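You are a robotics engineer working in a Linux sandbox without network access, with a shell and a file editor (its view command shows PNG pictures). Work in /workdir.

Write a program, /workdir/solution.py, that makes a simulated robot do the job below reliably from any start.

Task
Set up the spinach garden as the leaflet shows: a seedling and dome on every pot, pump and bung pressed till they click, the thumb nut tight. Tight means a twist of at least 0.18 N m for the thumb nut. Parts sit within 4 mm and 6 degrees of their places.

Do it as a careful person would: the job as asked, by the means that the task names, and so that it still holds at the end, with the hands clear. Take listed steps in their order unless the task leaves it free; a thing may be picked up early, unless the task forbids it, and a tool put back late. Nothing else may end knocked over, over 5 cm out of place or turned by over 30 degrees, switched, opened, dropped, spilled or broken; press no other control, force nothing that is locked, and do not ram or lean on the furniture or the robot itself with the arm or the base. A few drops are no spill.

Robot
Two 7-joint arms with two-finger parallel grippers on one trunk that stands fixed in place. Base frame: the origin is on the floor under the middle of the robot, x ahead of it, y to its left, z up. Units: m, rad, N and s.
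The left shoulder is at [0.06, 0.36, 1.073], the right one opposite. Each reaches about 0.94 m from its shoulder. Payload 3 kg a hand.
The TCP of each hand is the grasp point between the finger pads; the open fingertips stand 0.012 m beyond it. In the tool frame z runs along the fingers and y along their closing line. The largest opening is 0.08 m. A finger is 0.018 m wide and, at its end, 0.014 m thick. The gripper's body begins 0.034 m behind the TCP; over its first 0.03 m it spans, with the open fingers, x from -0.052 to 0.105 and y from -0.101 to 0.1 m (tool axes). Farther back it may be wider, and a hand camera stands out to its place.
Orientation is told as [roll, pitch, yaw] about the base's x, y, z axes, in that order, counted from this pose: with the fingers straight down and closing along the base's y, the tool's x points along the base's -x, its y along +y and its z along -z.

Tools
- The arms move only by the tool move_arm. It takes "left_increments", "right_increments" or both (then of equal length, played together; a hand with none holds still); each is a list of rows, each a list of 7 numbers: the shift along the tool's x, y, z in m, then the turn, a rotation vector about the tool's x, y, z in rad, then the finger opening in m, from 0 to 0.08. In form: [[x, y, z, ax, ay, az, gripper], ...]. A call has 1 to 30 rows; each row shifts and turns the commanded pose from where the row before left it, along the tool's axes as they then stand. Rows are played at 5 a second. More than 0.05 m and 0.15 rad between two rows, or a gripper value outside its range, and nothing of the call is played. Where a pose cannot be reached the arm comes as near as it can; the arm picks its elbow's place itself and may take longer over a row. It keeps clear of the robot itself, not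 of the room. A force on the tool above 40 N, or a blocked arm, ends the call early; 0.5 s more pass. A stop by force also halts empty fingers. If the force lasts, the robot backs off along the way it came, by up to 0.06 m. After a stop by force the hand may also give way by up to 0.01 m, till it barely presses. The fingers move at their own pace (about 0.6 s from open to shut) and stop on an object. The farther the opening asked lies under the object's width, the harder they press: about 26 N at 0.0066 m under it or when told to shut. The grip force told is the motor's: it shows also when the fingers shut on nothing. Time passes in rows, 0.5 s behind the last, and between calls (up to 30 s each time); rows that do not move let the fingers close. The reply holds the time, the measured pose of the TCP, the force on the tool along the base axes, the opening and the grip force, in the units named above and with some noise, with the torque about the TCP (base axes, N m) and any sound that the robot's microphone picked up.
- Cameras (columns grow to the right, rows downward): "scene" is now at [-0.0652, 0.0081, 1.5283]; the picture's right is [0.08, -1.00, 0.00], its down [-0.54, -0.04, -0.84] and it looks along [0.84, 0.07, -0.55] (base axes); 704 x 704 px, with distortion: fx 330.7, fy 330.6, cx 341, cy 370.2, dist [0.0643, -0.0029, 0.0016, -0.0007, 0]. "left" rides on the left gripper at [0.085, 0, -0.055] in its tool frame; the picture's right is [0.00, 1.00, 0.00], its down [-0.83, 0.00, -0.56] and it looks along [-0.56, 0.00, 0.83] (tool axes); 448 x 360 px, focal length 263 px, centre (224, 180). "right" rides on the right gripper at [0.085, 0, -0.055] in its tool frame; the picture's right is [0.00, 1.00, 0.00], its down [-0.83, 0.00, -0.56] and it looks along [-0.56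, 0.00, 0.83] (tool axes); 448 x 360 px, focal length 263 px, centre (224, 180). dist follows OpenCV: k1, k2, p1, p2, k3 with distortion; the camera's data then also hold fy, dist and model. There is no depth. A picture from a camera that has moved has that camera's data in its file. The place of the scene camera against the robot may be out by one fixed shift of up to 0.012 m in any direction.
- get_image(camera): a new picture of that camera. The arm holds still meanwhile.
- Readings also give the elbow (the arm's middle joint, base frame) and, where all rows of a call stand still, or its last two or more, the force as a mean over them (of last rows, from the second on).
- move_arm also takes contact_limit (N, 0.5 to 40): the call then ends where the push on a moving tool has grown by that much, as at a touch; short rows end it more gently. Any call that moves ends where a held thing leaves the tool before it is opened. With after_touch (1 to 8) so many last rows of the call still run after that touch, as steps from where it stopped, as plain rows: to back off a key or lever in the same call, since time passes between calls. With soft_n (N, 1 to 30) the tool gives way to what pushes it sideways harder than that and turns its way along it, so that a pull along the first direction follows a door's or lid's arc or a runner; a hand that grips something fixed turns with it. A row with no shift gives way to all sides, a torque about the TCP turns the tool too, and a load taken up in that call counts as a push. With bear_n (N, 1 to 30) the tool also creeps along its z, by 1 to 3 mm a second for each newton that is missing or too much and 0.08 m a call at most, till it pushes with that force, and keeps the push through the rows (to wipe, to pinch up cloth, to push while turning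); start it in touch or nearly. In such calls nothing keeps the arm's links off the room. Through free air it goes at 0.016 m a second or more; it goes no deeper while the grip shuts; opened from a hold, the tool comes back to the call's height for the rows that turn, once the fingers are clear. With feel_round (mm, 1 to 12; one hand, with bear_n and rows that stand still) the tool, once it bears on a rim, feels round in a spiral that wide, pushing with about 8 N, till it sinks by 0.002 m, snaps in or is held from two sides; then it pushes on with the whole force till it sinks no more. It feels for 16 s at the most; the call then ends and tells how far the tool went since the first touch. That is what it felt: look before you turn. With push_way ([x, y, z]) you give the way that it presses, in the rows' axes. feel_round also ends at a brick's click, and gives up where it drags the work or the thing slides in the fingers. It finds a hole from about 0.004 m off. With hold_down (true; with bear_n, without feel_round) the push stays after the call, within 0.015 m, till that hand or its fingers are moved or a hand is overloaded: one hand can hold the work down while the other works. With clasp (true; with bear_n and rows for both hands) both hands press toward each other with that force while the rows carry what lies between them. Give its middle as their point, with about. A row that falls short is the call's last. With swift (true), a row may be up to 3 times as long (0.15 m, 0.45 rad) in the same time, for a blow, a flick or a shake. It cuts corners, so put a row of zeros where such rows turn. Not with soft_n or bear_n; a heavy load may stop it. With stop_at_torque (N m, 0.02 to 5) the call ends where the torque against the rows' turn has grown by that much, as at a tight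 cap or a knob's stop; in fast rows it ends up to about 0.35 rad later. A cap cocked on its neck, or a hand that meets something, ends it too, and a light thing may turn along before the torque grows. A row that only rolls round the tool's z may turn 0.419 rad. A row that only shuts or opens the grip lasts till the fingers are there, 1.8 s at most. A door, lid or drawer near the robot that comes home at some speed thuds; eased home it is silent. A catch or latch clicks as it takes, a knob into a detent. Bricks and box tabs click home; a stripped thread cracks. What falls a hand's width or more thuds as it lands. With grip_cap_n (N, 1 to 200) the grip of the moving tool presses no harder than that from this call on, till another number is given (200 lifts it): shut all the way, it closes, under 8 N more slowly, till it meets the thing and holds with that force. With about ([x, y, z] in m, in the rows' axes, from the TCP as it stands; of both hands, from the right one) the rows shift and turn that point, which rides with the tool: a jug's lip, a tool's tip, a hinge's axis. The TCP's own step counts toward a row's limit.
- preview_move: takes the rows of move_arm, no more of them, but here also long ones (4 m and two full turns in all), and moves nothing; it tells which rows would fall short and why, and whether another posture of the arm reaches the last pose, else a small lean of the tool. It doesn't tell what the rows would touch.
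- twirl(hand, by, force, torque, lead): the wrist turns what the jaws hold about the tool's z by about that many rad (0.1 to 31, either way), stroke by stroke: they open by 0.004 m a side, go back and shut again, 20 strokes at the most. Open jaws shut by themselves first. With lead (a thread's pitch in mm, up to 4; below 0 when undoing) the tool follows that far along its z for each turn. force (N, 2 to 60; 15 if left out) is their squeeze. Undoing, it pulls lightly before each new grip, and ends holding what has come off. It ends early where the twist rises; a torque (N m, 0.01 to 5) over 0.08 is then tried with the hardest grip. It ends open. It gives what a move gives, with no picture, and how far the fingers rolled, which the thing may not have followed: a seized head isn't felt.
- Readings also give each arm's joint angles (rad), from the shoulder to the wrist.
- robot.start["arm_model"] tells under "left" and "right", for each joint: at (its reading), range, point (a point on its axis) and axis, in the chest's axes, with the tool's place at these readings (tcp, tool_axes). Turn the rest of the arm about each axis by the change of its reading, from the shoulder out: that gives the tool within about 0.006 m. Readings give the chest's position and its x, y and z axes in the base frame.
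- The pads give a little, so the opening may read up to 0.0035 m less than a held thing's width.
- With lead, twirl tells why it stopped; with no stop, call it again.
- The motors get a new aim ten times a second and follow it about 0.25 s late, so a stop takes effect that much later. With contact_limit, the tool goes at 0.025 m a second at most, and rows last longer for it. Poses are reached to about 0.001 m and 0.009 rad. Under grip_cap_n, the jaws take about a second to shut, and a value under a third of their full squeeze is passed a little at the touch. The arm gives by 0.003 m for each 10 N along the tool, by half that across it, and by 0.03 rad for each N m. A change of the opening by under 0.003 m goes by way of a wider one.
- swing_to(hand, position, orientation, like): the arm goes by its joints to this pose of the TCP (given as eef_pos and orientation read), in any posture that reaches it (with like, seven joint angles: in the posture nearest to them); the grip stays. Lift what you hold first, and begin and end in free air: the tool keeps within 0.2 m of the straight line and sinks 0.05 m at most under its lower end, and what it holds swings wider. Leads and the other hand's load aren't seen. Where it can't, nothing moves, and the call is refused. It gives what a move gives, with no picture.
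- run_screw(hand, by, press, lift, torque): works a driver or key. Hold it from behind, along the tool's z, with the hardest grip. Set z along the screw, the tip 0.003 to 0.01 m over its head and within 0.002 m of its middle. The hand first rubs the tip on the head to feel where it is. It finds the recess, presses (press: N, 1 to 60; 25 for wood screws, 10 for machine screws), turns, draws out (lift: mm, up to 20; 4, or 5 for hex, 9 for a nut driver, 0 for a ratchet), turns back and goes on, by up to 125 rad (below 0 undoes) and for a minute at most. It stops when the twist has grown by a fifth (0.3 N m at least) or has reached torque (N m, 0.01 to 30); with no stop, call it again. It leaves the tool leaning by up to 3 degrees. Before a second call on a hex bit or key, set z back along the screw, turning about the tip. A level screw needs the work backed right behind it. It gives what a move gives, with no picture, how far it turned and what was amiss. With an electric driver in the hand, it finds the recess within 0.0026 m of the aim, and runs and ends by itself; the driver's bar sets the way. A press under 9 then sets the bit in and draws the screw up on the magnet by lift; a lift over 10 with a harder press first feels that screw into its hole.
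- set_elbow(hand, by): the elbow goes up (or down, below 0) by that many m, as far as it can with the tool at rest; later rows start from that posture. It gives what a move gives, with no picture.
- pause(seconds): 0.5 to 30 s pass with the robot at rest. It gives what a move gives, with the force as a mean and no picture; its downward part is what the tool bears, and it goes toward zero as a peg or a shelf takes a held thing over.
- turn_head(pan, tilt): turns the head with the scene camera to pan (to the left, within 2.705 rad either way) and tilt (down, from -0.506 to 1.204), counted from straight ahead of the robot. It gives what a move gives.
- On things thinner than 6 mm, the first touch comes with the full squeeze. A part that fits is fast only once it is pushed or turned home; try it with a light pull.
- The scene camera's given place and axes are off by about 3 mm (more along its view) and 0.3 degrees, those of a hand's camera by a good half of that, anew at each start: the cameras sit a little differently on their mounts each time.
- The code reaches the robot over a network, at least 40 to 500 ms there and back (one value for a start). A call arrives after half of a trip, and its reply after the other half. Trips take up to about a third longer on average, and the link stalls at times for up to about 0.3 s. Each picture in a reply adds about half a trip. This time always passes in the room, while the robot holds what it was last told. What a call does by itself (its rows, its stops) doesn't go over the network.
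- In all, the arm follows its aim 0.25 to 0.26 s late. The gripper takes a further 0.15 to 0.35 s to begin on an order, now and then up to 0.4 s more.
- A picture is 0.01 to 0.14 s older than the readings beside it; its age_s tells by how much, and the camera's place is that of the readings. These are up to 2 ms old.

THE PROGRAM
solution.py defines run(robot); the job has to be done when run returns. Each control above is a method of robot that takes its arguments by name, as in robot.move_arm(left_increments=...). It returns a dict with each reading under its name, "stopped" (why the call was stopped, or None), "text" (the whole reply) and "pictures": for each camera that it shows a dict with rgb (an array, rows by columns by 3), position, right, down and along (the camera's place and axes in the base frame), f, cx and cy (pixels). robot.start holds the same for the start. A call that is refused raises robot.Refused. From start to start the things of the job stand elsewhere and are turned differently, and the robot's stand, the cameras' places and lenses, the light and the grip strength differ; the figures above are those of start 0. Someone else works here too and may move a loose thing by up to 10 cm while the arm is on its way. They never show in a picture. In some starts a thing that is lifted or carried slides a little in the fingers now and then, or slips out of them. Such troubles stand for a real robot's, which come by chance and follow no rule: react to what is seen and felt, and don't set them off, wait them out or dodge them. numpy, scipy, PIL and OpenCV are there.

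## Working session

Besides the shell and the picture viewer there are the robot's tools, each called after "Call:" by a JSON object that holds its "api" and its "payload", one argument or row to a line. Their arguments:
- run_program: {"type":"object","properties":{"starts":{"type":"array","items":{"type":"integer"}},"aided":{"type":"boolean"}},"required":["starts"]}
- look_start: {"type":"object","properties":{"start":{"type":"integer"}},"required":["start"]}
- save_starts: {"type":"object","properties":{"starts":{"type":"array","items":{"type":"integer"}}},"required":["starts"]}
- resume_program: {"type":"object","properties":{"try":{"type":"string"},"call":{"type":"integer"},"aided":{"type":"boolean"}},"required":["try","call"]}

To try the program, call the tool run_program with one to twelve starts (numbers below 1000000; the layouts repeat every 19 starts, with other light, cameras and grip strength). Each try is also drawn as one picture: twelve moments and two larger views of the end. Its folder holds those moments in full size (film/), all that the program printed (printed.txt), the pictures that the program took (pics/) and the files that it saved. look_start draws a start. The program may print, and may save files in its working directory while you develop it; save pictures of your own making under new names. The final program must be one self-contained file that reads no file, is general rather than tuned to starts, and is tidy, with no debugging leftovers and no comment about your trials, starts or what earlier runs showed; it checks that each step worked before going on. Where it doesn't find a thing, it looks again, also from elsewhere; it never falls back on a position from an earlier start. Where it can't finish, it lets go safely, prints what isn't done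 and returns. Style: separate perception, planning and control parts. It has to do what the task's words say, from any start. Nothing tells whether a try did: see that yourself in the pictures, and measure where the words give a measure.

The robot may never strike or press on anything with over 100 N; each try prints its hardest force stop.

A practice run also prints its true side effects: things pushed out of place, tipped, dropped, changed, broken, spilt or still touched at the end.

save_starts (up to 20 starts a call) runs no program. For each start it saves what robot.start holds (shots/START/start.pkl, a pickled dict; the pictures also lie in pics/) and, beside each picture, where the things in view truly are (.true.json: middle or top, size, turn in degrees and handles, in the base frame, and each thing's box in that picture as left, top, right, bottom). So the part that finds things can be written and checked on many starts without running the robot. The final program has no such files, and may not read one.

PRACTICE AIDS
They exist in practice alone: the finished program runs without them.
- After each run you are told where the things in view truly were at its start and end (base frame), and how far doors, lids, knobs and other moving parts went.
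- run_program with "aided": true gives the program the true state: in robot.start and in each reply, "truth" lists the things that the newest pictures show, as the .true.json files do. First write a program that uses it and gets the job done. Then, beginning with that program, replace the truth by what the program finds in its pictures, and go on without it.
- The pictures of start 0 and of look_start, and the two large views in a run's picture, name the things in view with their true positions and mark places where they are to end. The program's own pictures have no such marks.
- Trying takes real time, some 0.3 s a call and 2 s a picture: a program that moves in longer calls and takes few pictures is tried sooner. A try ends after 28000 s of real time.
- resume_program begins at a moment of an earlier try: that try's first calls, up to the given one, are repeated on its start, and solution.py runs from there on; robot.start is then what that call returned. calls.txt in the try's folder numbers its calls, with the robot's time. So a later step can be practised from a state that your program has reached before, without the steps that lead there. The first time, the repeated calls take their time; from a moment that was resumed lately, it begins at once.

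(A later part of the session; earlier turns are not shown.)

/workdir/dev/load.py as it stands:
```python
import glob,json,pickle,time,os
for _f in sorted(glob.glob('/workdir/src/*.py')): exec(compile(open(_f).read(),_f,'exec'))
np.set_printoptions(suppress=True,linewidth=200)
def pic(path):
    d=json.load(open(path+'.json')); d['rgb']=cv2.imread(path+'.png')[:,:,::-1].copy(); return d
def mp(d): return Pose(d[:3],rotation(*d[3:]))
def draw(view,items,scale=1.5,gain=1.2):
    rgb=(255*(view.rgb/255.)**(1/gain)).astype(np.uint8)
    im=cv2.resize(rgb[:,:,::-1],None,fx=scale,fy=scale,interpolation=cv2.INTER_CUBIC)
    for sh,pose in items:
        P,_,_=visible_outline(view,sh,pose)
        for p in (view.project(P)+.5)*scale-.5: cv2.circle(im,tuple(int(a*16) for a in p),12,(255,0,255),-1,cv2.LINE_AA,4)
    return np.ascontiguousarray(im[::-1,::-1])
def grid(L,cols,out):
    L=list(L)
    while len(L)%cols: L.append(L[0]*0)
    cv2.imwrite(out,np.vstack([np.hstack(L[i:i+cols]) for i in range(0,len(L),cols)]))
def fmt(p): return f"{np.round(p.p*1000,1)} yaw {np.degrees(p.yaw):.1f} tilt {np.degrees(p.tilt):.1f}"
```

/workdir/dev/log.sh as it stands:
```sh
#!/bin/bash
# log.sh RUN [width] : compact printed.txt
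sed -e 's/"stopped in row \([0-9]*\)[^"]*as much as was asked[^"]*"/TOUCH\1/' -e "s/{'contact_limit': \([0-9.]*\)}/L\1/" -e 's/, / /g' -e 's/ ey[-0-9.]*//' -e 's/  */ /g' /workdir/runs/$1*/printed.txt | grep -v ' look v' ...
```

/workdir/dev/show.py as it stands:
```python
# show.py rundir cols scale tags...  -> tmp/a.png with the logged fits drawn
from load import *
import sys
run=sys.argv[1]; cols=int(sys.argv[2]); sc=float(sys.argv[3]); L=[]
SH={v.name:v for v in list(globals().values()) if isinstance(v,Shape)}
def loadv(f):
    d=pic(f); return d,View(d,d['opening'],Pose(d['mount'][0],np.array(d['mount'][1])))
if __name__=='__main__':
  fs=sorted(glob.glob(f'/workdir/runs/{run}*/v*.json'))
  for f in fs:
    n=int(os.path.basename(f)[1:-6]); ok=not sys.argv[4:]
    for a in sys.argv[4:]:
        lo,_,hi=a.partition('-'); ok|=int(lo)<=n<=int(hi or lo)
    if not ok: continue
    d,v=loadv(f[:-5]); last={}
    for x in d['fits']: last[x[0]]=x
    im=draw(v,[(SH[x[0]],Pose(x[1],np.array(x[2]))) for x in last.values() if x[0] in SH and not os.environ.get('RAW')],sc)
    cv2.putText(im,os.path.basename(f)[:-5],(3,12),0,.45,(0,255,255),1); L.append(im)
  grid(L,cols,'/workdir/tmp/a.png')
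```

```bash
cd /workdir
for s in 2 3 6; do echo "--- $s"; dev/log.sh 024_start$s 150 | sed -n '/^== /,/^Traceback/p' | tail -16; done; for s in 4 5 7; do echo "--- $s"; dev/log.sh 024_start$s 150 | grep -E '^(gap|pressed)' | sed 's/gap //' | tr '\n' ';'; echo; dev/log.sh 024_start$s 150 | grep slide | awk '$NF>1.2'; done
```

```text
--- 2
== pump (after call 8)
 #9 t26.2 r 18 p[814.0 -391.8 822.1] o[0.0 -0.004 0.011] F[0.28 -0.18 -0.73] M[-0.02 -0.03 0.01] w24.4/0.0 
 fit pump: [ 818.1 -390.2 748. ] y1.1 t0.0 d[ 0.7 1.6 -0. ] m0.91 v1.00
 #11 t28.3 r 1 p[816.7 -390.3 810.0] o[0.0 -0.002 0.019] F[-0.1 0.5 -0.6] M[-0.02 0.01 0.03] w24.4/0.0 
 #12 t30.5 r 6 L3.0 p[818.0 -390.4 791.0] o[0.0 -0.002 0.019] F[-0.1 0.7 0.1] M[-0.01 0.0 0.01] w24.4/0.0 
 #13 t32.0 r 1 {'grip_cap_n': 200} p[818.1 -390.3 791.2] o[0.001 -0.004 0.019] F[-0.26 0.03 -0.15] M[0.01 0.03 0.01] w9.2/29.8 
 fit pump: [ 818.6 -390.6 748. ] y0.7 t0.7 d[ 0.5 -0.2 0.2] m0.99 v0.57
 #15 t35.1 r 5 p[818.1 -390.7 832.5] o[0.0 -0.004 0.019] F[0.0 -0.6 0.0] M[-0.02 0.01 0.0] w0.0/22.3 ['stopped in row 5 (right hand): the held thing l
Traceback (most recent call last):
--- 3
 #19 t48.2 r 21 L3.0 p[616.9 17.5 792.6] o[0.002 -0.002 0.021] F[-0.5 0.3 -1.4] M[-0.02 -0.02 0.03] w9.0/25.8 ['heard: snap' TOUCH16]
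gap pump 0.2 [-0.1 0.1]
 #20 t49.8 r 1 {'grip_cap_n': 200} p[616.9 17.5 794.0] o[0.002 -0.002 0.021] F[-0.2 0.35 -0.86] M[0.02 0.01 0.02] w24.0/0.0 
 #21 t51.4 r 3 p[616.8 17.1 835.3] o[0.002 -0.002 0.022] F[-0.4 -0.3 0.6] M[-0.01 0.0 0.02] w24.0/0.1 
 #22 t56.4 r 20 p[682.7 -252.3 1030.7] o[0.0 0.0 1.569] F[0.4 0.13 0.15] M[-0.02 -0.03 -0.01] w79.7/0.0 
 fit pump: [616.7 18.1 748. ] y0.6 t0.0 d[-0.5 0.6 0. ] m0.80 v0.88
seen pump [-0.5 0.6 0. ] 0.0 0.8
== deck (after call 23)
 #24 t61.7 l 18 p[661.1 347.4 833.2] o[-0.002 -0.002 -1.48] F[0.34 -0.46 -0.67] M[-0.03 0.02 0.03] w80.2/0.0 
 fit deck: [698. 349.9 756. ] y5.3 t0.0 d[-1.2 0.4 0. ] m0.96 v0.77
 #26 t64.4 l 2 p[659.3 347.6 803.9] o[-0.002 -0.002 -1.48] F[0.5 0.0 0.5] M[-0.01 0.03 -0.02] w24.9/0.1 
 #27 t66.9 l 7 L3.0 p[659.1 347.4 778.4] o[-0.002 -0.002 -1.48] F[0.5 -0.4 0.5] M[-0.01 0.01 -0.02] w24.9/0.1 
 #28 t68.5 l 1 {'grip_cap_n': 200} p[659.1 347.4 778.7] o[0.0 -0.002 -1.48] F[-0.11 0.0 0.57] M[0.02 -0.09 -0.01] w11.5/26.2 
 fit deck: [697.2 350.3 756.4] y5.2 t0.0 d[-0.1 0.4 0.4] m0.94 v0.52
 #30 t71.1 l 5 p[658.8 347.6 818.1] o[-0.002 -0.002 -1.48] F[-0.5 0.4 0.4] M[-0.01 0.0 -0.02] w0.0/20.4 
Traceback (most recent call last):
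--- 6
gap pump 0.4 [-0.2 0. ]
 #20 t44.3 r 1 {'grip_cap_n': 200} p[615.9 12.4 791.9] o[0.003 -0.002 -0.039] F[-0.67 0.12 0.47] M[-0.02 0.0 -0.01] w24.1/0.1 
 #21 t45.6 r 3 p[615.8 12.6 833.6] o[0.003 -0.002 -0.039] F[0.1 -0.3 -0.7] M[-0.01 0.0 -0.02] w24.1/0.1 
 #22 t50.4 r 20 p[681.5 -259.0 1031.7] o[0.0 0.002 1.571] F[-0.23 -0.12 -0.17] M[0.02 0.02 0.02] w79.6/0.0 
 fit pump: [615. 10.5 748. ] y-2.2 t0.0 d[-0.3 -2. 0. ] m0.88 v0.86
seen pump [-0.3 -2. 0. ] 0.0 0.88
== deck (after call 23)
 #24 t55.6 l 20 p[646.3 348.8 831.9] o[-0.002 0.0 -1.733] F[0.39 0.17 -0.68] M[0.03 0.03 -0.05] w79.8/0.0 
 fit deck: [686. 342.8 756. ] y-9.3 t0.0 d[ 1.4 -0. 0. ] m0.97 v0.75
 #26 t57.6 l 2 p[648.4 347.5 803.5] o[-0.004 -0.002 -1.733] F[0.4 0.6 -0.8] M[0.0 0.04 -0.03] w25.7/0.1 
 #27 t59.7 l 7 L3.0 p[647.6 348.3 777.2] o[-0.004 -0.002 -1.733] F[0.0 -0.3 0.3] M[0.02 -0.01 0.01] w25.7/0.0 
 #28 t61.3 l 1 {'grip_cap_n': 200} p[647.7 348.3 777.2] o[-0.002 -0.002 -1.735] F[0.01 -0.03 0.03] M[0.06 0.05 0.0] w12.0/33.1 
 fit deck: [685.4 343.2 756.5] y-9.3 t0.0 d[0.1 0.6 0.4] m0.95 v0.47
 #30 t63.5 l 5 p[647.5 348.3 817.3] o[-0.005 -0.002 -1.733] F[-0.6 -0.8 -2.2] M[0.0 0.04 0.0] w12.0/32.5 
 #31 t65.9 l 14 p[627.9 163.5 860.3] o[-0.005 -0.002 -1.667] F[-1.1 -2.7 0.3] M[0.2 -0.1 0.0] w0.2/26.1 ['stopped in row 9 (left hand): the held thing
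Traceback (most recent call last):
--- 4
pump -0.1 [-0.1 -0. ];deck 7.0 [0.4 0.7];pressed deck 0.2;level stick 0.8 [-0.3 -0.7];bung 5.9 [-0.5 -0.3];pressed bung 0.9;pot 1 -0.6 [0.3 0.6];pot 2 0.1 [-0.7 0.3];pot 3 0.3 [ 0.4 -0.3];pot 4 0.4 [-0.1 -0.2];seedling 1 0.9 [0.3 0.2];seedling 2 0.8 [ 0.6 -0.6];seedling 3 1.6 [-0.2 -0.6];seedling 4 1.0 [ 0.2 -0.1];dome 1 -0.1 [0.7 0. ];dome 2 -0.3 [-0.2 0.4];dome 3 -0.2 [-0. 0.5];dome 4 -0.2 [ 0.4 -0.1];post 50.2 [ 0.7 -0.2];post 7.5 [ 0.1 -0.3];pressed post 2.4;lamp 17.0 [-0.4 -0.3];lamp -0.2 [ 1.7 -0.2];thumb nut 5.6 [ 0.3 -0.3];
 slide pot 1 [[0.3 0.0 1.6] [-1.2 -0.0 1.6]] [-0. 1.8 0. ] 2.4
 slide seedling 3 [[-0.8 -0.2 -0.1] [0.7 -0.0 -0.1]] [ 0.2 -1.6 0. ] 1.3
 slide post [[-2.1 0.1 0.4] [0.6 0.1 -0.4]] [-0.1 -0.9 -0.2] 2.9
 slide post [[3.6 -0.1 -1.0] [-3.3 -0.0 1.1]] [0.1 2.4 0.2] 5.0
--- 5
pump 0.7 [-0.6 -0.4];deck 9.6 [-0.5 -0.1];deck 8.6 [0. 0.3];deck 8.4 [ 0.8 -0.2];deck 0.4 [-0.3 -2.2];level stick 0.7 [-0.1 -0.5];bung 6.5 [-0.4 0.1];pressed bung 0.7;pot 1 -0.0 [-0.4 -0.5];pot 2 -1.4 [1. 0.4];pot 3 -1.0 [ 0.6 -0. ];pot 4 0.2 [ 0.9 -0.1];seedling 1 1.0 [ 1.5 -0.3];seedling 2 1.1 [0.2 0.3];seedling 3 1.0 [-0.1 -0.3];seedling 4 1.0 [-0.2 0.1];dome 1 -0.2 [0.4 0.1];dome 2 0.1 [-0. 0.7];dome 3 0.2 [0.1 0.1];dome 4 -0.1 [-0.3 0. ];post -0.1 [1.2 0. ];lamp 17.3 [-0.8 -0.2];lamp 20.9 [0.2 0.5];lamp -4.9 [ 0.2 -0.3];thumb nut 10.5 [1.1 0.6];thumb nut 4.8 [0.6 0.1];
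 slide deck [[0.4 -0.1 0.4] [0.1 0.0 0.3]] [ 0.2 0.4 -0.2] 1.3
 slide pot 2 [[0.2 -0.0 1.6] [-1.3 0.0 1.6]] [ 0. 1.6 -0. ] 2.2
 slide pot 3 [[0.7 0.1 1.5] [-1.2 0.0 1.5]] [-0.1 2.2 0. ] 2.9
 slide seedling 2 [[0.7 -0.1 0.0] [-0.7 -0.0 -0.0]] [ 0. 1.4 -0. ] 1.3
 slide seedling 4 [[1.3 -0.0 -0.0] [-0.6 0.0 -0.0]] [ 0. 1.9 -0. ] 1.9
 slide post [[-1.7 0.0 0.3] [0.0 0.0 -0.2]] [-0.1 -0.6 -0.2] 2.3
 slide lamp [[0.0 0.7 -0.1] [0.0 0.3 -0.0]] [0. 0.1 0.6] 2.7
 slide lamp [[-14.1 -0.5 -8.6] [-13.7 -0.1 5.8]] [ 0. 17. -0.5] 59.7
 slide lamp [[-8.6 0.5 5.2] [-8.6 -1.0 5.1]] [-0.1 -0.1 1.8] 7.7
--- 7
pump 0.4 [-0. -0.];deck 8.9 [0.6 0.2];deck 10.6 [-0.9 0.6];deck 8.8 [ 0.4 -1.1];deck 10.2 [-0.8 -0.2];deck 0.1 [0.5 2.1];level stick 48.8 [0.4 0.2];level stick 0.6 [1. 0.];bung 5.4 [0.7 0.4];pressed bung 0.2;pot 1 0.2 [-0.6 0.6];pot 2 0.4 [0.6 0.3];pot 3 0.1 [ 0.5 -0.7];pot 4 -0.2 [ 1.1 -0.7];seedling 1 0.8 [0.4 0.5];seedling 2 1.1 [ 0.7 -0.3];seedling 3 0.7 [ 0.3 -0.2];seedling 4 1.1 [-0.3 -0. ];dome 1 -0.3 [0.1 1. ];dome 2 -0.5 [-0.1 0.5];dome 3 0.2 [ 0.1 -0.2];dome 4 -0.4 [ 0. -0.];post 49.9 [ 1. -0.3];post 49.9 [ 1.3 -0.4];post 49.8 [1.4 0.6];post 49.9 [0.9 0.3];post 49.7 [ 1.1 -0.1];post 49.8 [ 0.6 -0.4];post 49.8 [0.9 0.2];post 49.8 [0.5 0.6];post 49.9 [0.7 0.2];post 49.7 [1.1 0. ];post 49.8 [0.8 0.1];post 49.9 [ 0.6 -0.1];post 49.7 [-0.5 0.3];post 49.9 [ 0.5 -1.3];
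 slide post [[-2.1 0.1 0.6] [-0.1 0.0 0.0]] [-0. -0.7 -0. ] 2.8
```

```bash
cd /workdir; for s in 5 7; do echo "--- $s"; dev/log.sh 024_start$s 150 | sed -n '/^== deck/,/^== level/p' | grep -v -e search -e slide; done;  dev/log.sh 024_start5 150 | sed -n '/^== lamp/,/^== thumb/p' | grep -v -e search
```

```text
--- 5
== deck (after call 23)
 #24 t53.6 l 19 p[638.9 343.5 833.7] o[-0.003 -0.003 -1.567] F[0.17 -0.21 -0.67] M[-0.03 0.03 -0.01] w80.0/0.1 
 fit deck: [678.1 342.9 756. ] y0.1 t0.0 d[-0.5 -1.2 0. ] m0.92 v0.75
 #26 t55.6 l 2 p[638.9 342.6 803.9] o[-0.005 -0.003 -1.567] F[0.9 -1.0 -0.3] M[0.01 0.0 0.0] w25.0/0.0 
 #27 t57.7 l 7 L3.0 p[639.2 342.1 778.4] o[-0.003 -0.003 -1.567] F[-0.6 -0.3 -0.1] M[0.06 -0.05 -0.03] w25.0/0.1 
 #28 t59.0 l 1 {'grip_cap_n': 200} p[639.0 342.1 778.5] o[-0.007 -0.001 -1.566] F[-0.36 0.22 0.69] M[0.03 0.08 -0.01] w11.8/27.8 
 fit deck: [677.1 343.2 756.7] y0.2 t0.0 d[0.1 0.1 0.6] m0.95 v0.52
 #30 t61.0 l 5 p[639.4 342.0 818.2] o[-0.007 -0.003 -1.567] F[-0.5 -0.1 -2.1] M[-0.03 0.05 -0.02] w11.8/27.7 
 #31 t64.5 l 14 p[606.0 9.8 857.2] o[0.001 -0.007 -1.586] F[0.18 0.04 -1.65] M[-0.01 0.05 0.01] w11.8/27.9 
 held 0.3s deck: [644.5 10.5 835.3] y-0.9 t0.0 d[ 0. 0.1 -0.2] m0.89 v0.52
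 fit tank: [644.7 12.4 740. ] y-0.5 t0.0 d[-0.5 1.7 0. ] m0.89 v0.56
 #34 t66.7 l 1 p[606.3 11.4 849.4] o[0.0 0.002 -1.578] F[-0.4 -0.3 -1.6] M[0.01 0.03 0.0] w11.8/27.9 
 #35 t69.2 l 21 L3.0 p[606.2 11.8 838.1] o[0.0 0.003 -1.578] F[0.2 -0.3 0.2] M[0.13 0.1 -0.05] w11.8/28.4 [TOUCH9]
gap deck 9.6 [-0.5 -0.1]
 #36 t70.1 l 1 p[606.1 12.2 850.6] o[0.0 0.002 -1.578] F[-1.0 0.7 -1.4] M[-0.01 0.08 0.03] w11.8/28.3 
 held 0.3s deck: [644.1 13. 828.6] y-0.3 t0.0 d[ 0. 0.1 -0.2] m0.90 v0.52
 #38 t71.6 l 1 p[607.0 12.0 851.0] o[0.0 0.002 -1.578] F[-0.3 0.0 -2.3] M[0.01 0.07 0.02] w11.8/27.5 
 #39 t74.7 l 22 L3.0 p[606.8 12.1 837.1] o[-0.002 0.005 -1.578] F[1.0 0.3 -0.1] M[0.09 0.07 -0.04] w11.8/28.2 [TOUCH12]
gap deck 8.6 [0. 0.3]
 #40 t75.6 l 1 p[606.4 12.4 850.1] o[0.0 0.002 -1.578] F[-0.9 -0.4 -2.1] M[0.01 0.04 0.01] w11.8/28.8 
 held 0.3s deck: [644.5 13.3 828.2] y-0.3 t0.0 d[-0. 0.2 -0.4] m0.88 v0.52
 #42 t77.2 l 1 p[607.3 11.0 850.9] o[0.0 0.002 -1.578] F[0.9 -0.5 -1.6] M[-0.01 0.05 -0.02] w11.8/28.3 
 #43 t80.4 l 22 L3.0 p[607.6 11.7 836.9] o[-0.002 0.003 -1.578] F[-0.4 -0.6 -1.8] M[0.04 0.05 0.01] w11.8/28.2 [TOUCH12]
gap deck 8.4 [ 0.8 -0.2]
 #44 t81.3 l 1 p[607.3 11.0 850.6] o[0.0 0.002 -1.578] F[0.1 -0.4 -0.1] M[0.03 0.1 0.0] w11.8/27.9 
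 held 0.3s deck: [645.5 12.2 828.4] y-0.3 t0.0 d[-0.1 0.4 -0.4] m0.91 v0.52
 #46 t83.0 l 1 p[606.6 10.3 850.6] o[0.0 0.002 -1.578] F[-0.2 0.4 -0.2] M[-0.02 0.04 0.01] w11.8/28.5 
 #47 t87.4 l 22 L3.0 p[606.5 9.9 828.9] o[-0.003 -0.007 -1.579] F[-0.8 0.9 -2.2] M[-0.02 0.05 -0.02] w11.8/27.9 [TOUCH18]
gap deck 0.4 [-0.3 -2.2]
 #48 t88.7 l 1 {'grip_cap_n': 200} p[606.7 10.0 829.1] o[-0.004 0.002 -1.579] F[0.1 0.03 -0.47] M[0.01 0.03 -0.01] w25.8/0.0 
 #49 t90.0 l 3 p[606.2 9.8 876.1] o[0.0 0.0 -1.58] F[1.0 0.2 0.1] M[-0.02 0.02 -0.01] w25.8/0.1 
 fit deck: [644.9 10.4 806. ] y-0.3 t0.0 d[ 0.1 -2.1 0. ] m0.95 v0.63
seen deck [ 0.1 -2.1 0. ] 0.0 0.95
 #51 t94.7 l 18 p[628.3 344.3 989.5] o[-0.005 0.0 -0.005] F[-0.13 0.19 -0.08] M[-0.02 -0.01 -0.01] w79.5/0.0 
== level stick (after call 51)
--- 7
== deck (after call 23)
 #24 t55.4 l 19 p[642.0 332.4 832.3] o[-0.002 0.002 -1.543] F[-0.02 -0.2 -0.4] M[0.01 0.01 0.0] w80.4/0.1 
 fit deck: [682.9 333.5 756. ] y1.6 t0.0 d[1.7 0.5 0. ] m0.86 v0.75
 #26 t57.3 l 2 p[644.7 332.4 803.5] o[-0.002 0.002 -1.543] F[0.2 0.2 -0.2] M[-0.02 0.0 -0.01] w25.2/0.0 
 #27 t59.4 l 7 L3.0 p[644.5 332.7 777.4] o[-0.002 0.002 -1.543] F[0.6 0.0 -0.1] M[-0.01 0.02 0.02] w25.2/0.0 
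 #28 t60.7 l 1 {'grip_cap_n': 200} p[644.5 332.8 777.5] o[-0.002 0.002 -1.543] F[0.0 -0.16 0.15] M[-0.03 -0.04 0.0] w12.1/27.8 
 fit deck: [682.8 333.9 757. ] y1.7 t0.0 d[0. 0.1 0.6] m0.95 v0.46
 #30 t62.7 l 5 p[644.8 333.1 817.4] o[-0.004 0.002 -1.543] F[0.0 -0.3 -1.1] M[-0.02 0.08 -0.01] w12.1/28.0 
 #31 t66.2 l 14 p[609.2 1.1 857.7] o[0.005 -0.002 -1.56] F[-0.16 0.13 -1.51] M[0.0 0.06 0.02] w12.1/27.7 
 held 0.3s deck: [647.2 1.7 837.4] y0.6 t0.0 d[-0. 0. -0.2] m0.86 v0.47
 fit tank: [645.7 -1. 740. ] y0.4 t0.0 d[-0.6 -1.3 -0. ] m0.95 v0.45
 #34 t68.2 l 1 p[608.3 0.1 851.0] o[0.005 -0.002 -1.56] F[0.0 0.7 -1.6] M[0.01 0.07 0.0] w12.1/27.6 
 #35 t71.5 l 22 L3.0 p[608.3 -0.7 836.4] o[0.0 -0.002 -1.562] F[-0.5 0.6 -1.9] M[-0.04 0.02 -0.01] w12.1/27.9 [TOUCH13]
gap deck 8.9 [0.6 0.2]
 #36 t72.3 l 1 p[608.1 -0.6 848.8] o[0.0 -0.002 -1.562] F[-0.4 1.4 -1.7] M[0.01 0.08 -0.01] w12.1/28.4 
 held 0.3s deck: [646. -0.6 828. ] y0.5 t0.3 d[-0.1 -0.2 -0.3] m0.85 v0.46
 #38 t73.8 l 1 p[607.5 -0.6 849.6] o[0.0 -0.002 -1.562] F[-1.3 -0.2 -2.1] M[0.01 0.03 0.01] w12.1/27.9 
 #39 t76.6 l 22 L3.0 p[606.9 -0.5 838.1] o[-0.002 0.004 -1.562] F[0.6 -0.7 -1.2] M[0.13 0.09 -0.02] w12.1/27.9 [TOUCH11]
gap deck 10.6 [-0.9 0.6]
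 #40 t77.5 l 1 p[606.2 -0.7 848.8] o[-0.002 0.002 -1.56] F[-0.3 0.0 -1.8] M[0.01 0.06 0.01] w12.1/28.4 
 held 0.3s deck: [644.7 -0.7 828.2] y0.6 t0.0 d[-0.1 -0.1 -0.3] m0.85 v0.47
 #42 t79.0 l 1 p[607.4 -2.1 849.6] o[-0.002 0.002 -1.562] F[0.4 0.1 -1.7] M[0.0 0.02 -0.01] w12.1/27.8 
 #43 t82.1 l 22 L3.0 p[608.1 -2.1 836.3] o[0.002 0.0 -1.56] F[0.2 1.0 -0.1] M[-0.17 0.1 0.02] w12.1/27.2 [TOUCH12]
gap deck 8.8 [ 0.4 -1.1]
 #44 t83.0 l 1 p[607.6 -1.7 849.0] o[-0.002 0.002 -1.561] F[-0.1 -0.1 -2.0] M[-0.02 0.08 0.0] w12.1/27.8 
 held 0.3s deck: [645.7 -1.3 828.3] y0.6 t0.0 d[-0. -0.2 -0.3] m0.85 v0.47
 #46 t84.5 l 1 p[606.9 -1.7 849.0] o[0.0 0.002 -1.562] F[-0.4 -0.2 -1.5] M[-0.02 0.03 -0.01] w12.1/28.2 
 #47 t87.0 l 21 L3.0 p[606.9 -1.4 837.7] o[0.0 0.009 -1.562] F[-0.6 -0.2 0.6] M[-0.13 -0.07 0.02] w12.1/28.1 [TOUCH9]
gap deck 10.2 [-0.8 -0.2]
 #48 t88.0 l 1 p[606.9 -1.6 848.8] o[-0.003 0.0 -1.562] F[0.8 0.3 -2.2] M[-0.01 0.05 -0.03] w12.1/28.6 
 held 0.3s deck: [645.1 -1.6 828. ] y0.5 t0.0 d[-0. -0.1 -0.3] m0.86 v0.47
 #50 t89.4 l 1 p[608.4 0.6 850.1] o[-0.002 0.0 -1.562] F[0.5 0.6 -1.7] M[0.02 0.06 0.0] w12.1/28.1 
 #51 t94.0 l 22 L3.0 p[608.2 0.9 827.6] o[0.0 0.009 -1.562] F[-0.9 0.3 1.9] M[0.22 0.16 0.05] w12.1/27.9 [TOUCH19]
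gap deck 0.1 [0.5 2.1]
 #52 t95.3 l 1 {'grip_cap_n': 200} p[608.2 1.0 827.7] o[0.0 0.0 -1.562] F[-0.03 -0.08 0.12] M[-0.01 -0.03 -0.02] w26.0/0.1 
 #53 t96.6 l 3 p[607.8 0.9 875.5] o[0.0 -0.002 -1.562] F[-0.4 -0.1 0.1] M[0.03 -0.03 0.02] w26.0/0.1 
 fit deck: [646.6 1. 806. ] y0.5 t0.0 d[0.9 2. 0. ] m0.88 v0.67
seen deck [0.9 2. 0. ] 0.0 0.88
 #55 t101.2 l 18 p[630.9 332.8 990.0] o[0.0 -0.005 0.002] F[-0.12 0.3 0.11] M[0.0 0.02 0.02] w79.9/0.1 
== level stick (after call 55)
== lamp (after call 268)
 #269 t497.1 l 15 p[875.7 343.4 825.1] o[-0.003 -0.225 -0.003] F[0.03 -0.07 -0.36] M[0.04 0.03 -0.02] w79.5/0.1 
 fit lamp: [830.7 343.1 748. ] y-0.0 t0.0 d[ 0.1 -1.2 0. ] m0.89 v0.64
 #271 t498.5 l 2 p[875.3 342.0 785.5] o[-0.003 -0.225 -0.003] F[0.1 -0.9 -0.1] M[0.0 -0.01 0.0] w46.6/0.1 
 #272 t500.3 l 6 L3.0 p[876.0 342.0 763.3] o[-0.003 -0.225 -0.005] F[-0.2 -0.8 0.5] M[0.0 0.0 -0.01] w46.6/0.1 
 #273 t501.7 l 1 {'grip_cap_n': 200} p[876.0 342.1 763.1] o[-0.003 -0.225 -0.005] F[0.21 0.2 -0.08] M[0.07 0.02 -0.1] w32.2/27.8 
 fit lamp: [831.7 343.9 747.7] y-1.2 t0.1 d[ 0.9 1.1 -0.9] m0.78 v0.39
 #275 t503.7 l 5 p[875.6 342.2 802.4] o[-0.003 -0.227 -0.005] F[0.2 -0.5 -2.1] M[0.02 -0.04 0.01] w32.2/28.0 
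 #276 t508.1 l 18 p[707.5 10.4 1000.9] o[-0.003 -0.222 -0.01] F[-0.38 -0.62 -1.14] M[-0.01 -0.03 0.03] w32.2/28.3 
 held 0.2s lamp: [663.3 12.8 985.6] y-2.0 t0.0 d[-0. 0.8 0.1] m0.75 v0.39
 slide lamp [[0.0 0.7 -0.1] [0.0 0.3 -0.0]] [0. 0.1 0.6] 2.7
 fit tank with its deck: [644.3 12.3 740. ] y-0.2 t0.0 d[-1.1 1.2 0. ] m0.79 v0.53
 #279 t509.9 l 1 p[707.0 11.5 985.1] o[-0.005 -0.225 0.007] F[0.0 -0.3 -0.3] M[0.01 -0.06 -0.04] w32.2/27.5 
 #280 t512.8 l 24 L3.0 p[707.8 11.6 973.8] o[-0.005 -0.225 0.007] F[-0.8 -0.4 1.0] M[0.01 -0.12 -0.02] w32.2/27.9 [TOUCH11]
gap lamp 17.3 [-0.8 -0.2]
 #281 t513.8 l 1 p[707.9 11.9 984.4] o[-0.003 -0.224 0.007] F[-0.1 0.0 -1.0] M[0.01 -0.03 -0.02] w32.2/28.1 
 held 0.2s lamp: [675.6 13.2 980.6] y-0.7 t16.7 d[11.8 -0.4 11.5] m0.90 v0.47
 slide lamp [[-14.1 -0.5 -8.6] [-13.7 -0.1 5.8]] [ 0. 17. -0.5] 59.7
 #283 t515.6 l 3 p[693.7 12.8 983.3] o[-0.003 -0.523 -0.003] F[0.5 -0.4 -0.1] M[0.01 -0.03 0.0] w32.2/27.9 
 #284 t517.5 l 24 L3.0 p[694.2 12.4 975.2] o[-0.005 -0.529 -0.002] F[-0.2 0.4 0.2] M[0.01 -0.07 0.02] w32.2/28.4 [TOUCH6]
gap lamp 20.9 [0.2 0.5]
 #285 t518.4 l 1 p[693.8 12.8 982.9] o[-0.005 -0.527 -0.004] F[-0.5 -0.2 -1.4] M[0.02 -0.04 0.01] w32.2/28.0 
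 held 0.2s lamp: [674.6 14.6 969.2] y-2.8 t0.0 d[10. 0.4 -0.2] m0.85 v0.51
 slide lamp [[-8.6 0.5 5.2] [-8.6 -1.0 5.1]] [-0.1 -0.1 1.8] 7.7
 #287 t519.9 l 1 p[683.7 12.5 982.7] o[-0.018 -0.524 0.035] F[0.5 -0.2 0.5] M[0.04 -0.01 0.01] w32.2/28.2 
 #288 t525.2 l 23 L3.0 p[684.3 12.0 949.6] o[-0.018 -0.524 0.035] F[-1.0 0.0 -1.5] M[-0.02 -0.04 -0.01] w32.2/27.9 
gap lamp -4.9 [ 0.2 -0.3]
 #289 t526.5 l 1 {'grip_cap_n': 200} p[684.1 11.1 949.5] o[-0.018 -0.524 0.035] F[-0.14 -0.02 -0.04] M[0.02 0.0 0.0] w45.6/0.1 
 #290 t527.8 l 3 p[683.9 12.0 1001.4] o[-0.016 -0.522 0.035] F[0.3 0.1 -0.6] M[0.01 0.0 -0.03] w45.6/0.0 
 fit lamp: [658.1 11.4 941.6] y1.3 t0.4 d[-3.7 -0.9 1.9] m0.28 v0.68
seen lamp [-5.2 -0.9 0.2] 0.4 0.28
 #292 t531.4 l 13 p[628.6 343.8 990.6] o[0.002 -0.002 -0.004] F[0.22 -0.18 -0.39] M[-0.01 -0.03 0.01] w79.7/0.1 
== thumb nut (after call 292)
```

```bash
cd /workdir/dev; python3 show.py 024_start5 3 1.3 274 277 282 286 291 301
```

```text
(no output)
```

View /workdir/tmp/a.png

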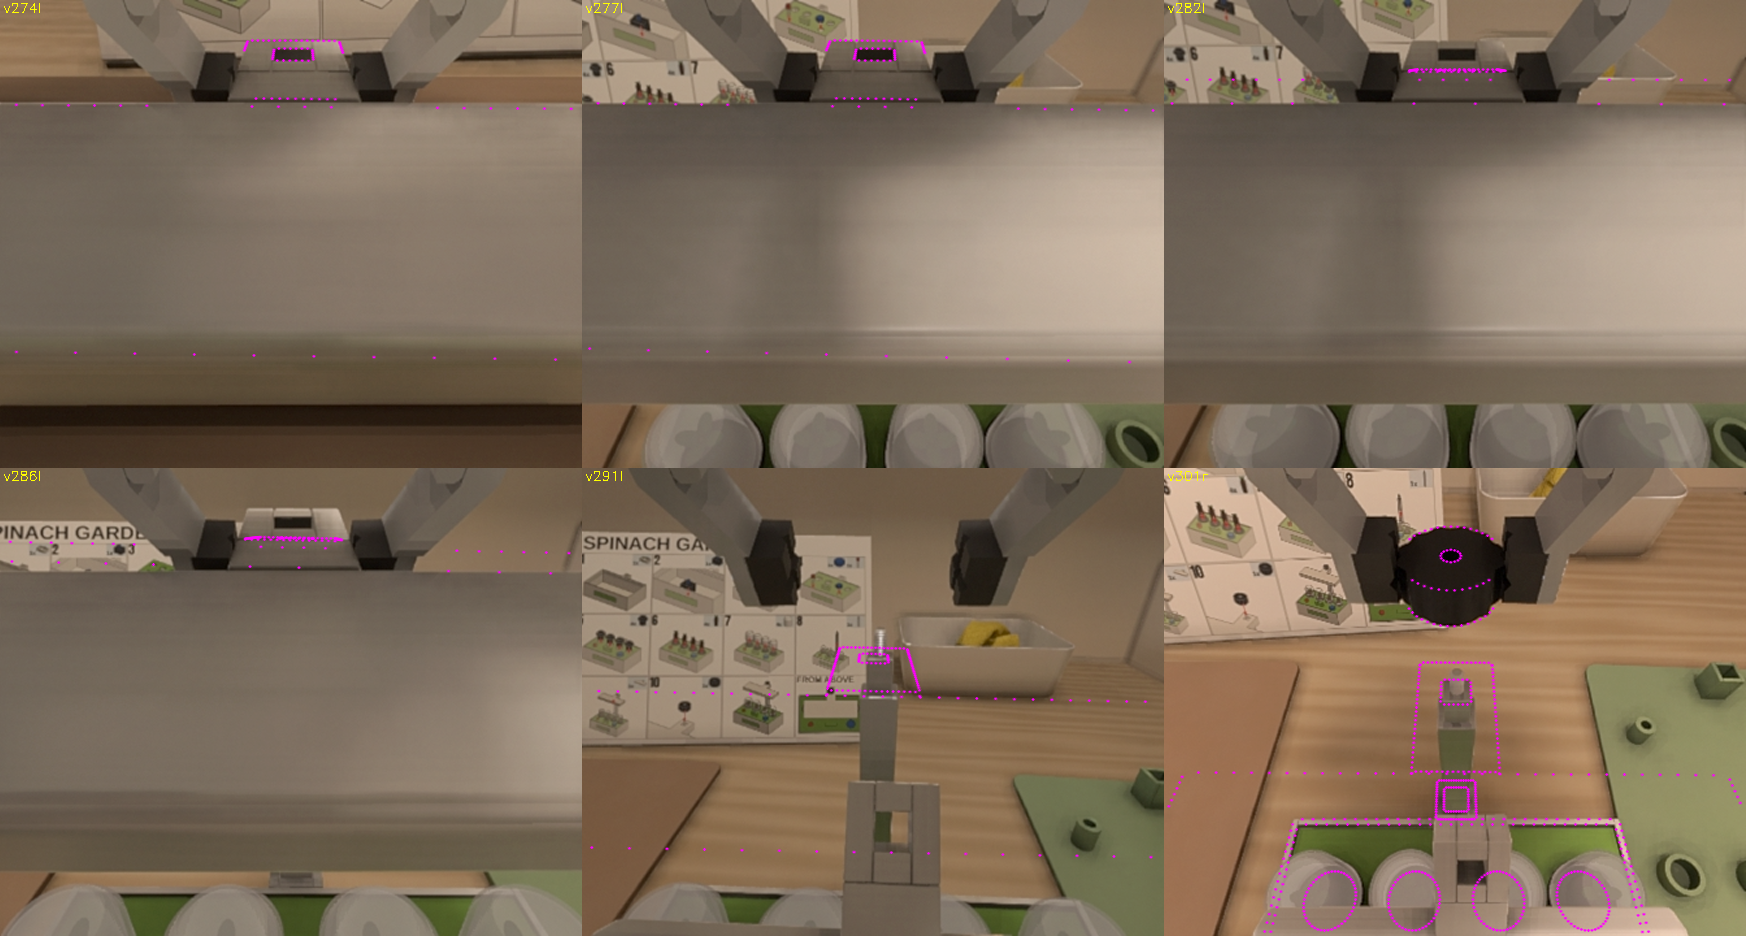

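```bash
cd /workdir
dev/log.sh 024_start7 110 | sed -n '/^== post/,/^Trace/p' | grep -v -e search -e slide -e held | cut -c1-100 | head -48
```

```text
== post (after call 259)
 #260 t472.6 r 17 p[885.2 -301.2 985.2] o[-0.002 -0.298 0.017] F[0.4 -0.17 0.13] M[-0.01 0.01 0.0] w
 fit post: [ 886.9 -302.1 748. ] y0.9 t0.0 d[ 1.3 -1.1 0. ] m0.94 v1.00
 #262 t473.8 r 1 p[886.8 -302.1 973.2] o[-0.002 -0.298 0.017] F[0.1 -0.2 0.3] M[0.04 0.04 0.0] w31.2
 #263 t477.1 r 13 L3.0 p[886.4 -302.0 922.3] o[-0.002 -0.298 0.017] F[-0.8 1.0 0.6] M[0.0 -0.02 0.0]
 #264 t478.4 r 1 {'grip_cap_n': 200} p[886.3 -302.0 922.2] o[-0.002 -0.297 0.018] F[0.25 0.08 -0.19]
 fit post: [ 886.3 -301.8 748.7] y0.9 t0.0 d[-1.1 0.1 1. ] m0.94 v0.64
 #266 t480.4 r 5 p[886.4 -302.2 962.5] o[-0.001 -0.298 0.017] F[-0.6 0.0 -0.8] M[-0.02 0.0 0.02] w17
 #267 t483.9 r 14 p[732.2 0.7 1009.8] o[-0.002 -0.298 0.007] F[-0.15 0.42 -0.94] M[0.02 0.01 0.0] w1
 fit tank with its deck: [646. 0. 740.] y0.5 t0.0 d[-0.2 0.1 0. ] m0.90 v0.24
 #269 t485.6 r 1 p[732.2 0.8 1002.6] o[-0.002 -0.29 0.007] F[0.4 0.2 -1.3] M[0.02 0.03 -0.01] w17.5/
 #270 t488.6 r 30 L3.0 p[732.3 0.7 990.1] o[-0.002 -0.29 0.007] F[0.0 -0.1 0.5] M[0.01 0.01 -0.04] w
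gap post 49.9 [ 1. -0.3]
 #271 t489.5 r 1 p[732.3 0.4 1002.1] o[-0.002 -0.29 0.007] F[0.4 0.6 -1.2] M[-0.02 -0.06 -0.01] w17.
 #273 t490.9 r 1 p[732.3 0.3 1002.3] o[-0.002 -0.29 0.007] F[-0.4 -0.8 -1.5] M[0.0 0.0 -0.02] w17.5/
 #274 t493.9 r 30 L3.0 p[733.0 0.3 990.1] o[0.0 -0.288 0.005] F[-0.6 0.0 -0.1] M[-0.02 -0.04 -0.03] 
gap post 49.9 [ 1.3 -0.4]
 #275 t494.8 r 1 p[732.8 0.4 1002.1] o[0.0 -0.286 0.005] F[-0.1 0.3 -1.6] M[0.01 0.03 0.01] w17.5/27
 #277 t496.1 r 1 p[732.8 0.4 1002.3] o[0.0 -0.286 0.005] F[0.7 0.0 -0.7] M[-0.02 -0.04 0.0] w17.5/28
 #278 t499.1 r 30 L3.0 p[733.4 1.3 990.0] o[0.0 -0.286 0.005] F[0.1 0.7 -0.4] M[-0.02 0.01 -0.03] w1
gap post 49.8 [1.4 0.6]
 #279 t500.0 r 1 p[733.2 0.9 1001.9] o[0.0 -0.286 0.005] F[0.6 0.3 -1.4] M[0.01 -0.02 -0.02] w17.5/2
 #281 t501.4 r 1 p[733.2 0.9 1002.1] o[0.0 -0.286 0.005] F[0.3 -0.5 -0.6] M[0.02 0.0 0.0] w17.5/28.2
 #282 t503.9 r 30 L3.0 p[732.9 1.0 990.1] o[0.0 -0.286 0.005] F[0.4 0.2 1.1] M[-0.03 0.03 0.02] w17.
gap post 49.9 [0.9 0.3]
 #283 t504.8 r 1 p[732.9 0.9 1001.5] o[0.0 -0.286 0.005] F[0.5 -0.1 -0.2] M[0.0 0.01 0.02] w17.5/27.
 #285 t506.2 r 1 p[733.0 0.9 1001.8] o[0.0 -0.286 0.005] F[-0.3 -0.5 -1.6] M[-0.01 0.01 -0.03] w17.5
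 #286 t508.9 r 30 L3.0 p[733.1 0.6 989.9] o[0.0 -0.286 0.005] F[0.1 0.1 -0.4] M[0.02 -0.01 0.0] w17.
gap post 49.7 [ 1.1 -0.1]
 #287 t509.8 r 1 p[732.4 0.1 1001.5] o[0.0 -0.286 0.005] F[0.1 0.0 -2.2] M[0.01 -0.03 -0.01] w17.5/2
 #289 t511.2 r 1 p[732.4 -0.2 1002.2] o[0.0 -0.286 0.005] F[0.9 0.1 -0.8] M[0.02 0.01 0.04] w17.5/28
 #290 t513.6 r 30 L3.0 p[732.6 0.3 990.0] o[0.0 -0.286 0.007] F[1.0 0.6 0.4] M[0.0 0.01 0.03] w17.5/
gap post 49.8 [ 0.6 -0.4]
 #291 t514.5 r 1 p[732.6 1.0 1002.0] o[0.0 -0.286 0.005] F[-1.0 -0.3 -2.5] M[0.02 0.0 0.02] w17.5/28
 #293 t515.9 r 1 p[732.8 0.7 1002.1] o[0.0 -0.286 0.005] F[0.0 -0.1 -0.7] M[0.0 -0.04 -0.03] w17.5/2
 #294 t518.7 r 30 L3.0 p[732.9 0.9 990.0] o[0.0 -0.286 0.014] F[0.1 0.2 0.4] M[0.0 -0.01 0.0] w17.5/
gap post 49.8 [0.9 0.2]
 #295 t519.6 r 1 p[733.0 0.8 1002.4] o[0.0 -0.286 0.015] F[0.4 -0.2 -1.2] M[0.01 -0.02 0.01] w17.5/2
 #297 t521.0 r 1 p[732.0 1.9 1002.2] o[0.0 -0.286 0.015] F[0.6 -0.1 -1.5] M[-0.03 0.02 0.01] w17.5/2
 #298 t523.9 r 30 L3.0 p[732.5 1.3 990.0] o[0.0 -0.286 0.014] F[0.0 0.2 1.3] M[0.03 0.02 0.0] w17.5/
gap post 49.8 [0.5 0.6]
 #299 t525.0 r 1 p[732.3 0.8 1001.4] o[0.0 -0.286 0.014] F[-0.2 -0.3 -0.8] M[0.01 -0.02 0.03] w17.5/
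 #301 t526.4 r 1 p[732.4 0.9 1001.9] o[0.0 -0.286 0.014] F[-0.7 0.2 -1.8] M[-0.02 0.0 0.04] w17.5/27
 #302 t529.2 r 30 L3.0 p[732.7 0.9 990.1] o[0.0 -0.286 0.014] F[-0.1 0.3 0.5] M[0.0 -0.01 0.0] w17.5
gap post 49.9 [0.7 0.2]
 #303 t530.1 r 1 p[732.8 0.8 1001.8] o[0.0 -0.286 0.015] F[0.8 0.8 -1.6] M[0.02 -0.01 -0.01] w17.5/2
 #305 t531.5 r 1 p[732.9 0.8 1001.5] o[0.0 -0.287 0.005] F[-0.2 0.2 -0.9] M[-0.01 -0.01 0.05] w17.5/
 #306 t533.9 r 30 L3.0 p[733.0 0.7 989.9] o[0.0 -0.287 0.005] F[0.5 -0.5 0.4] M[0.0 0.05 0.01] w17.5
```

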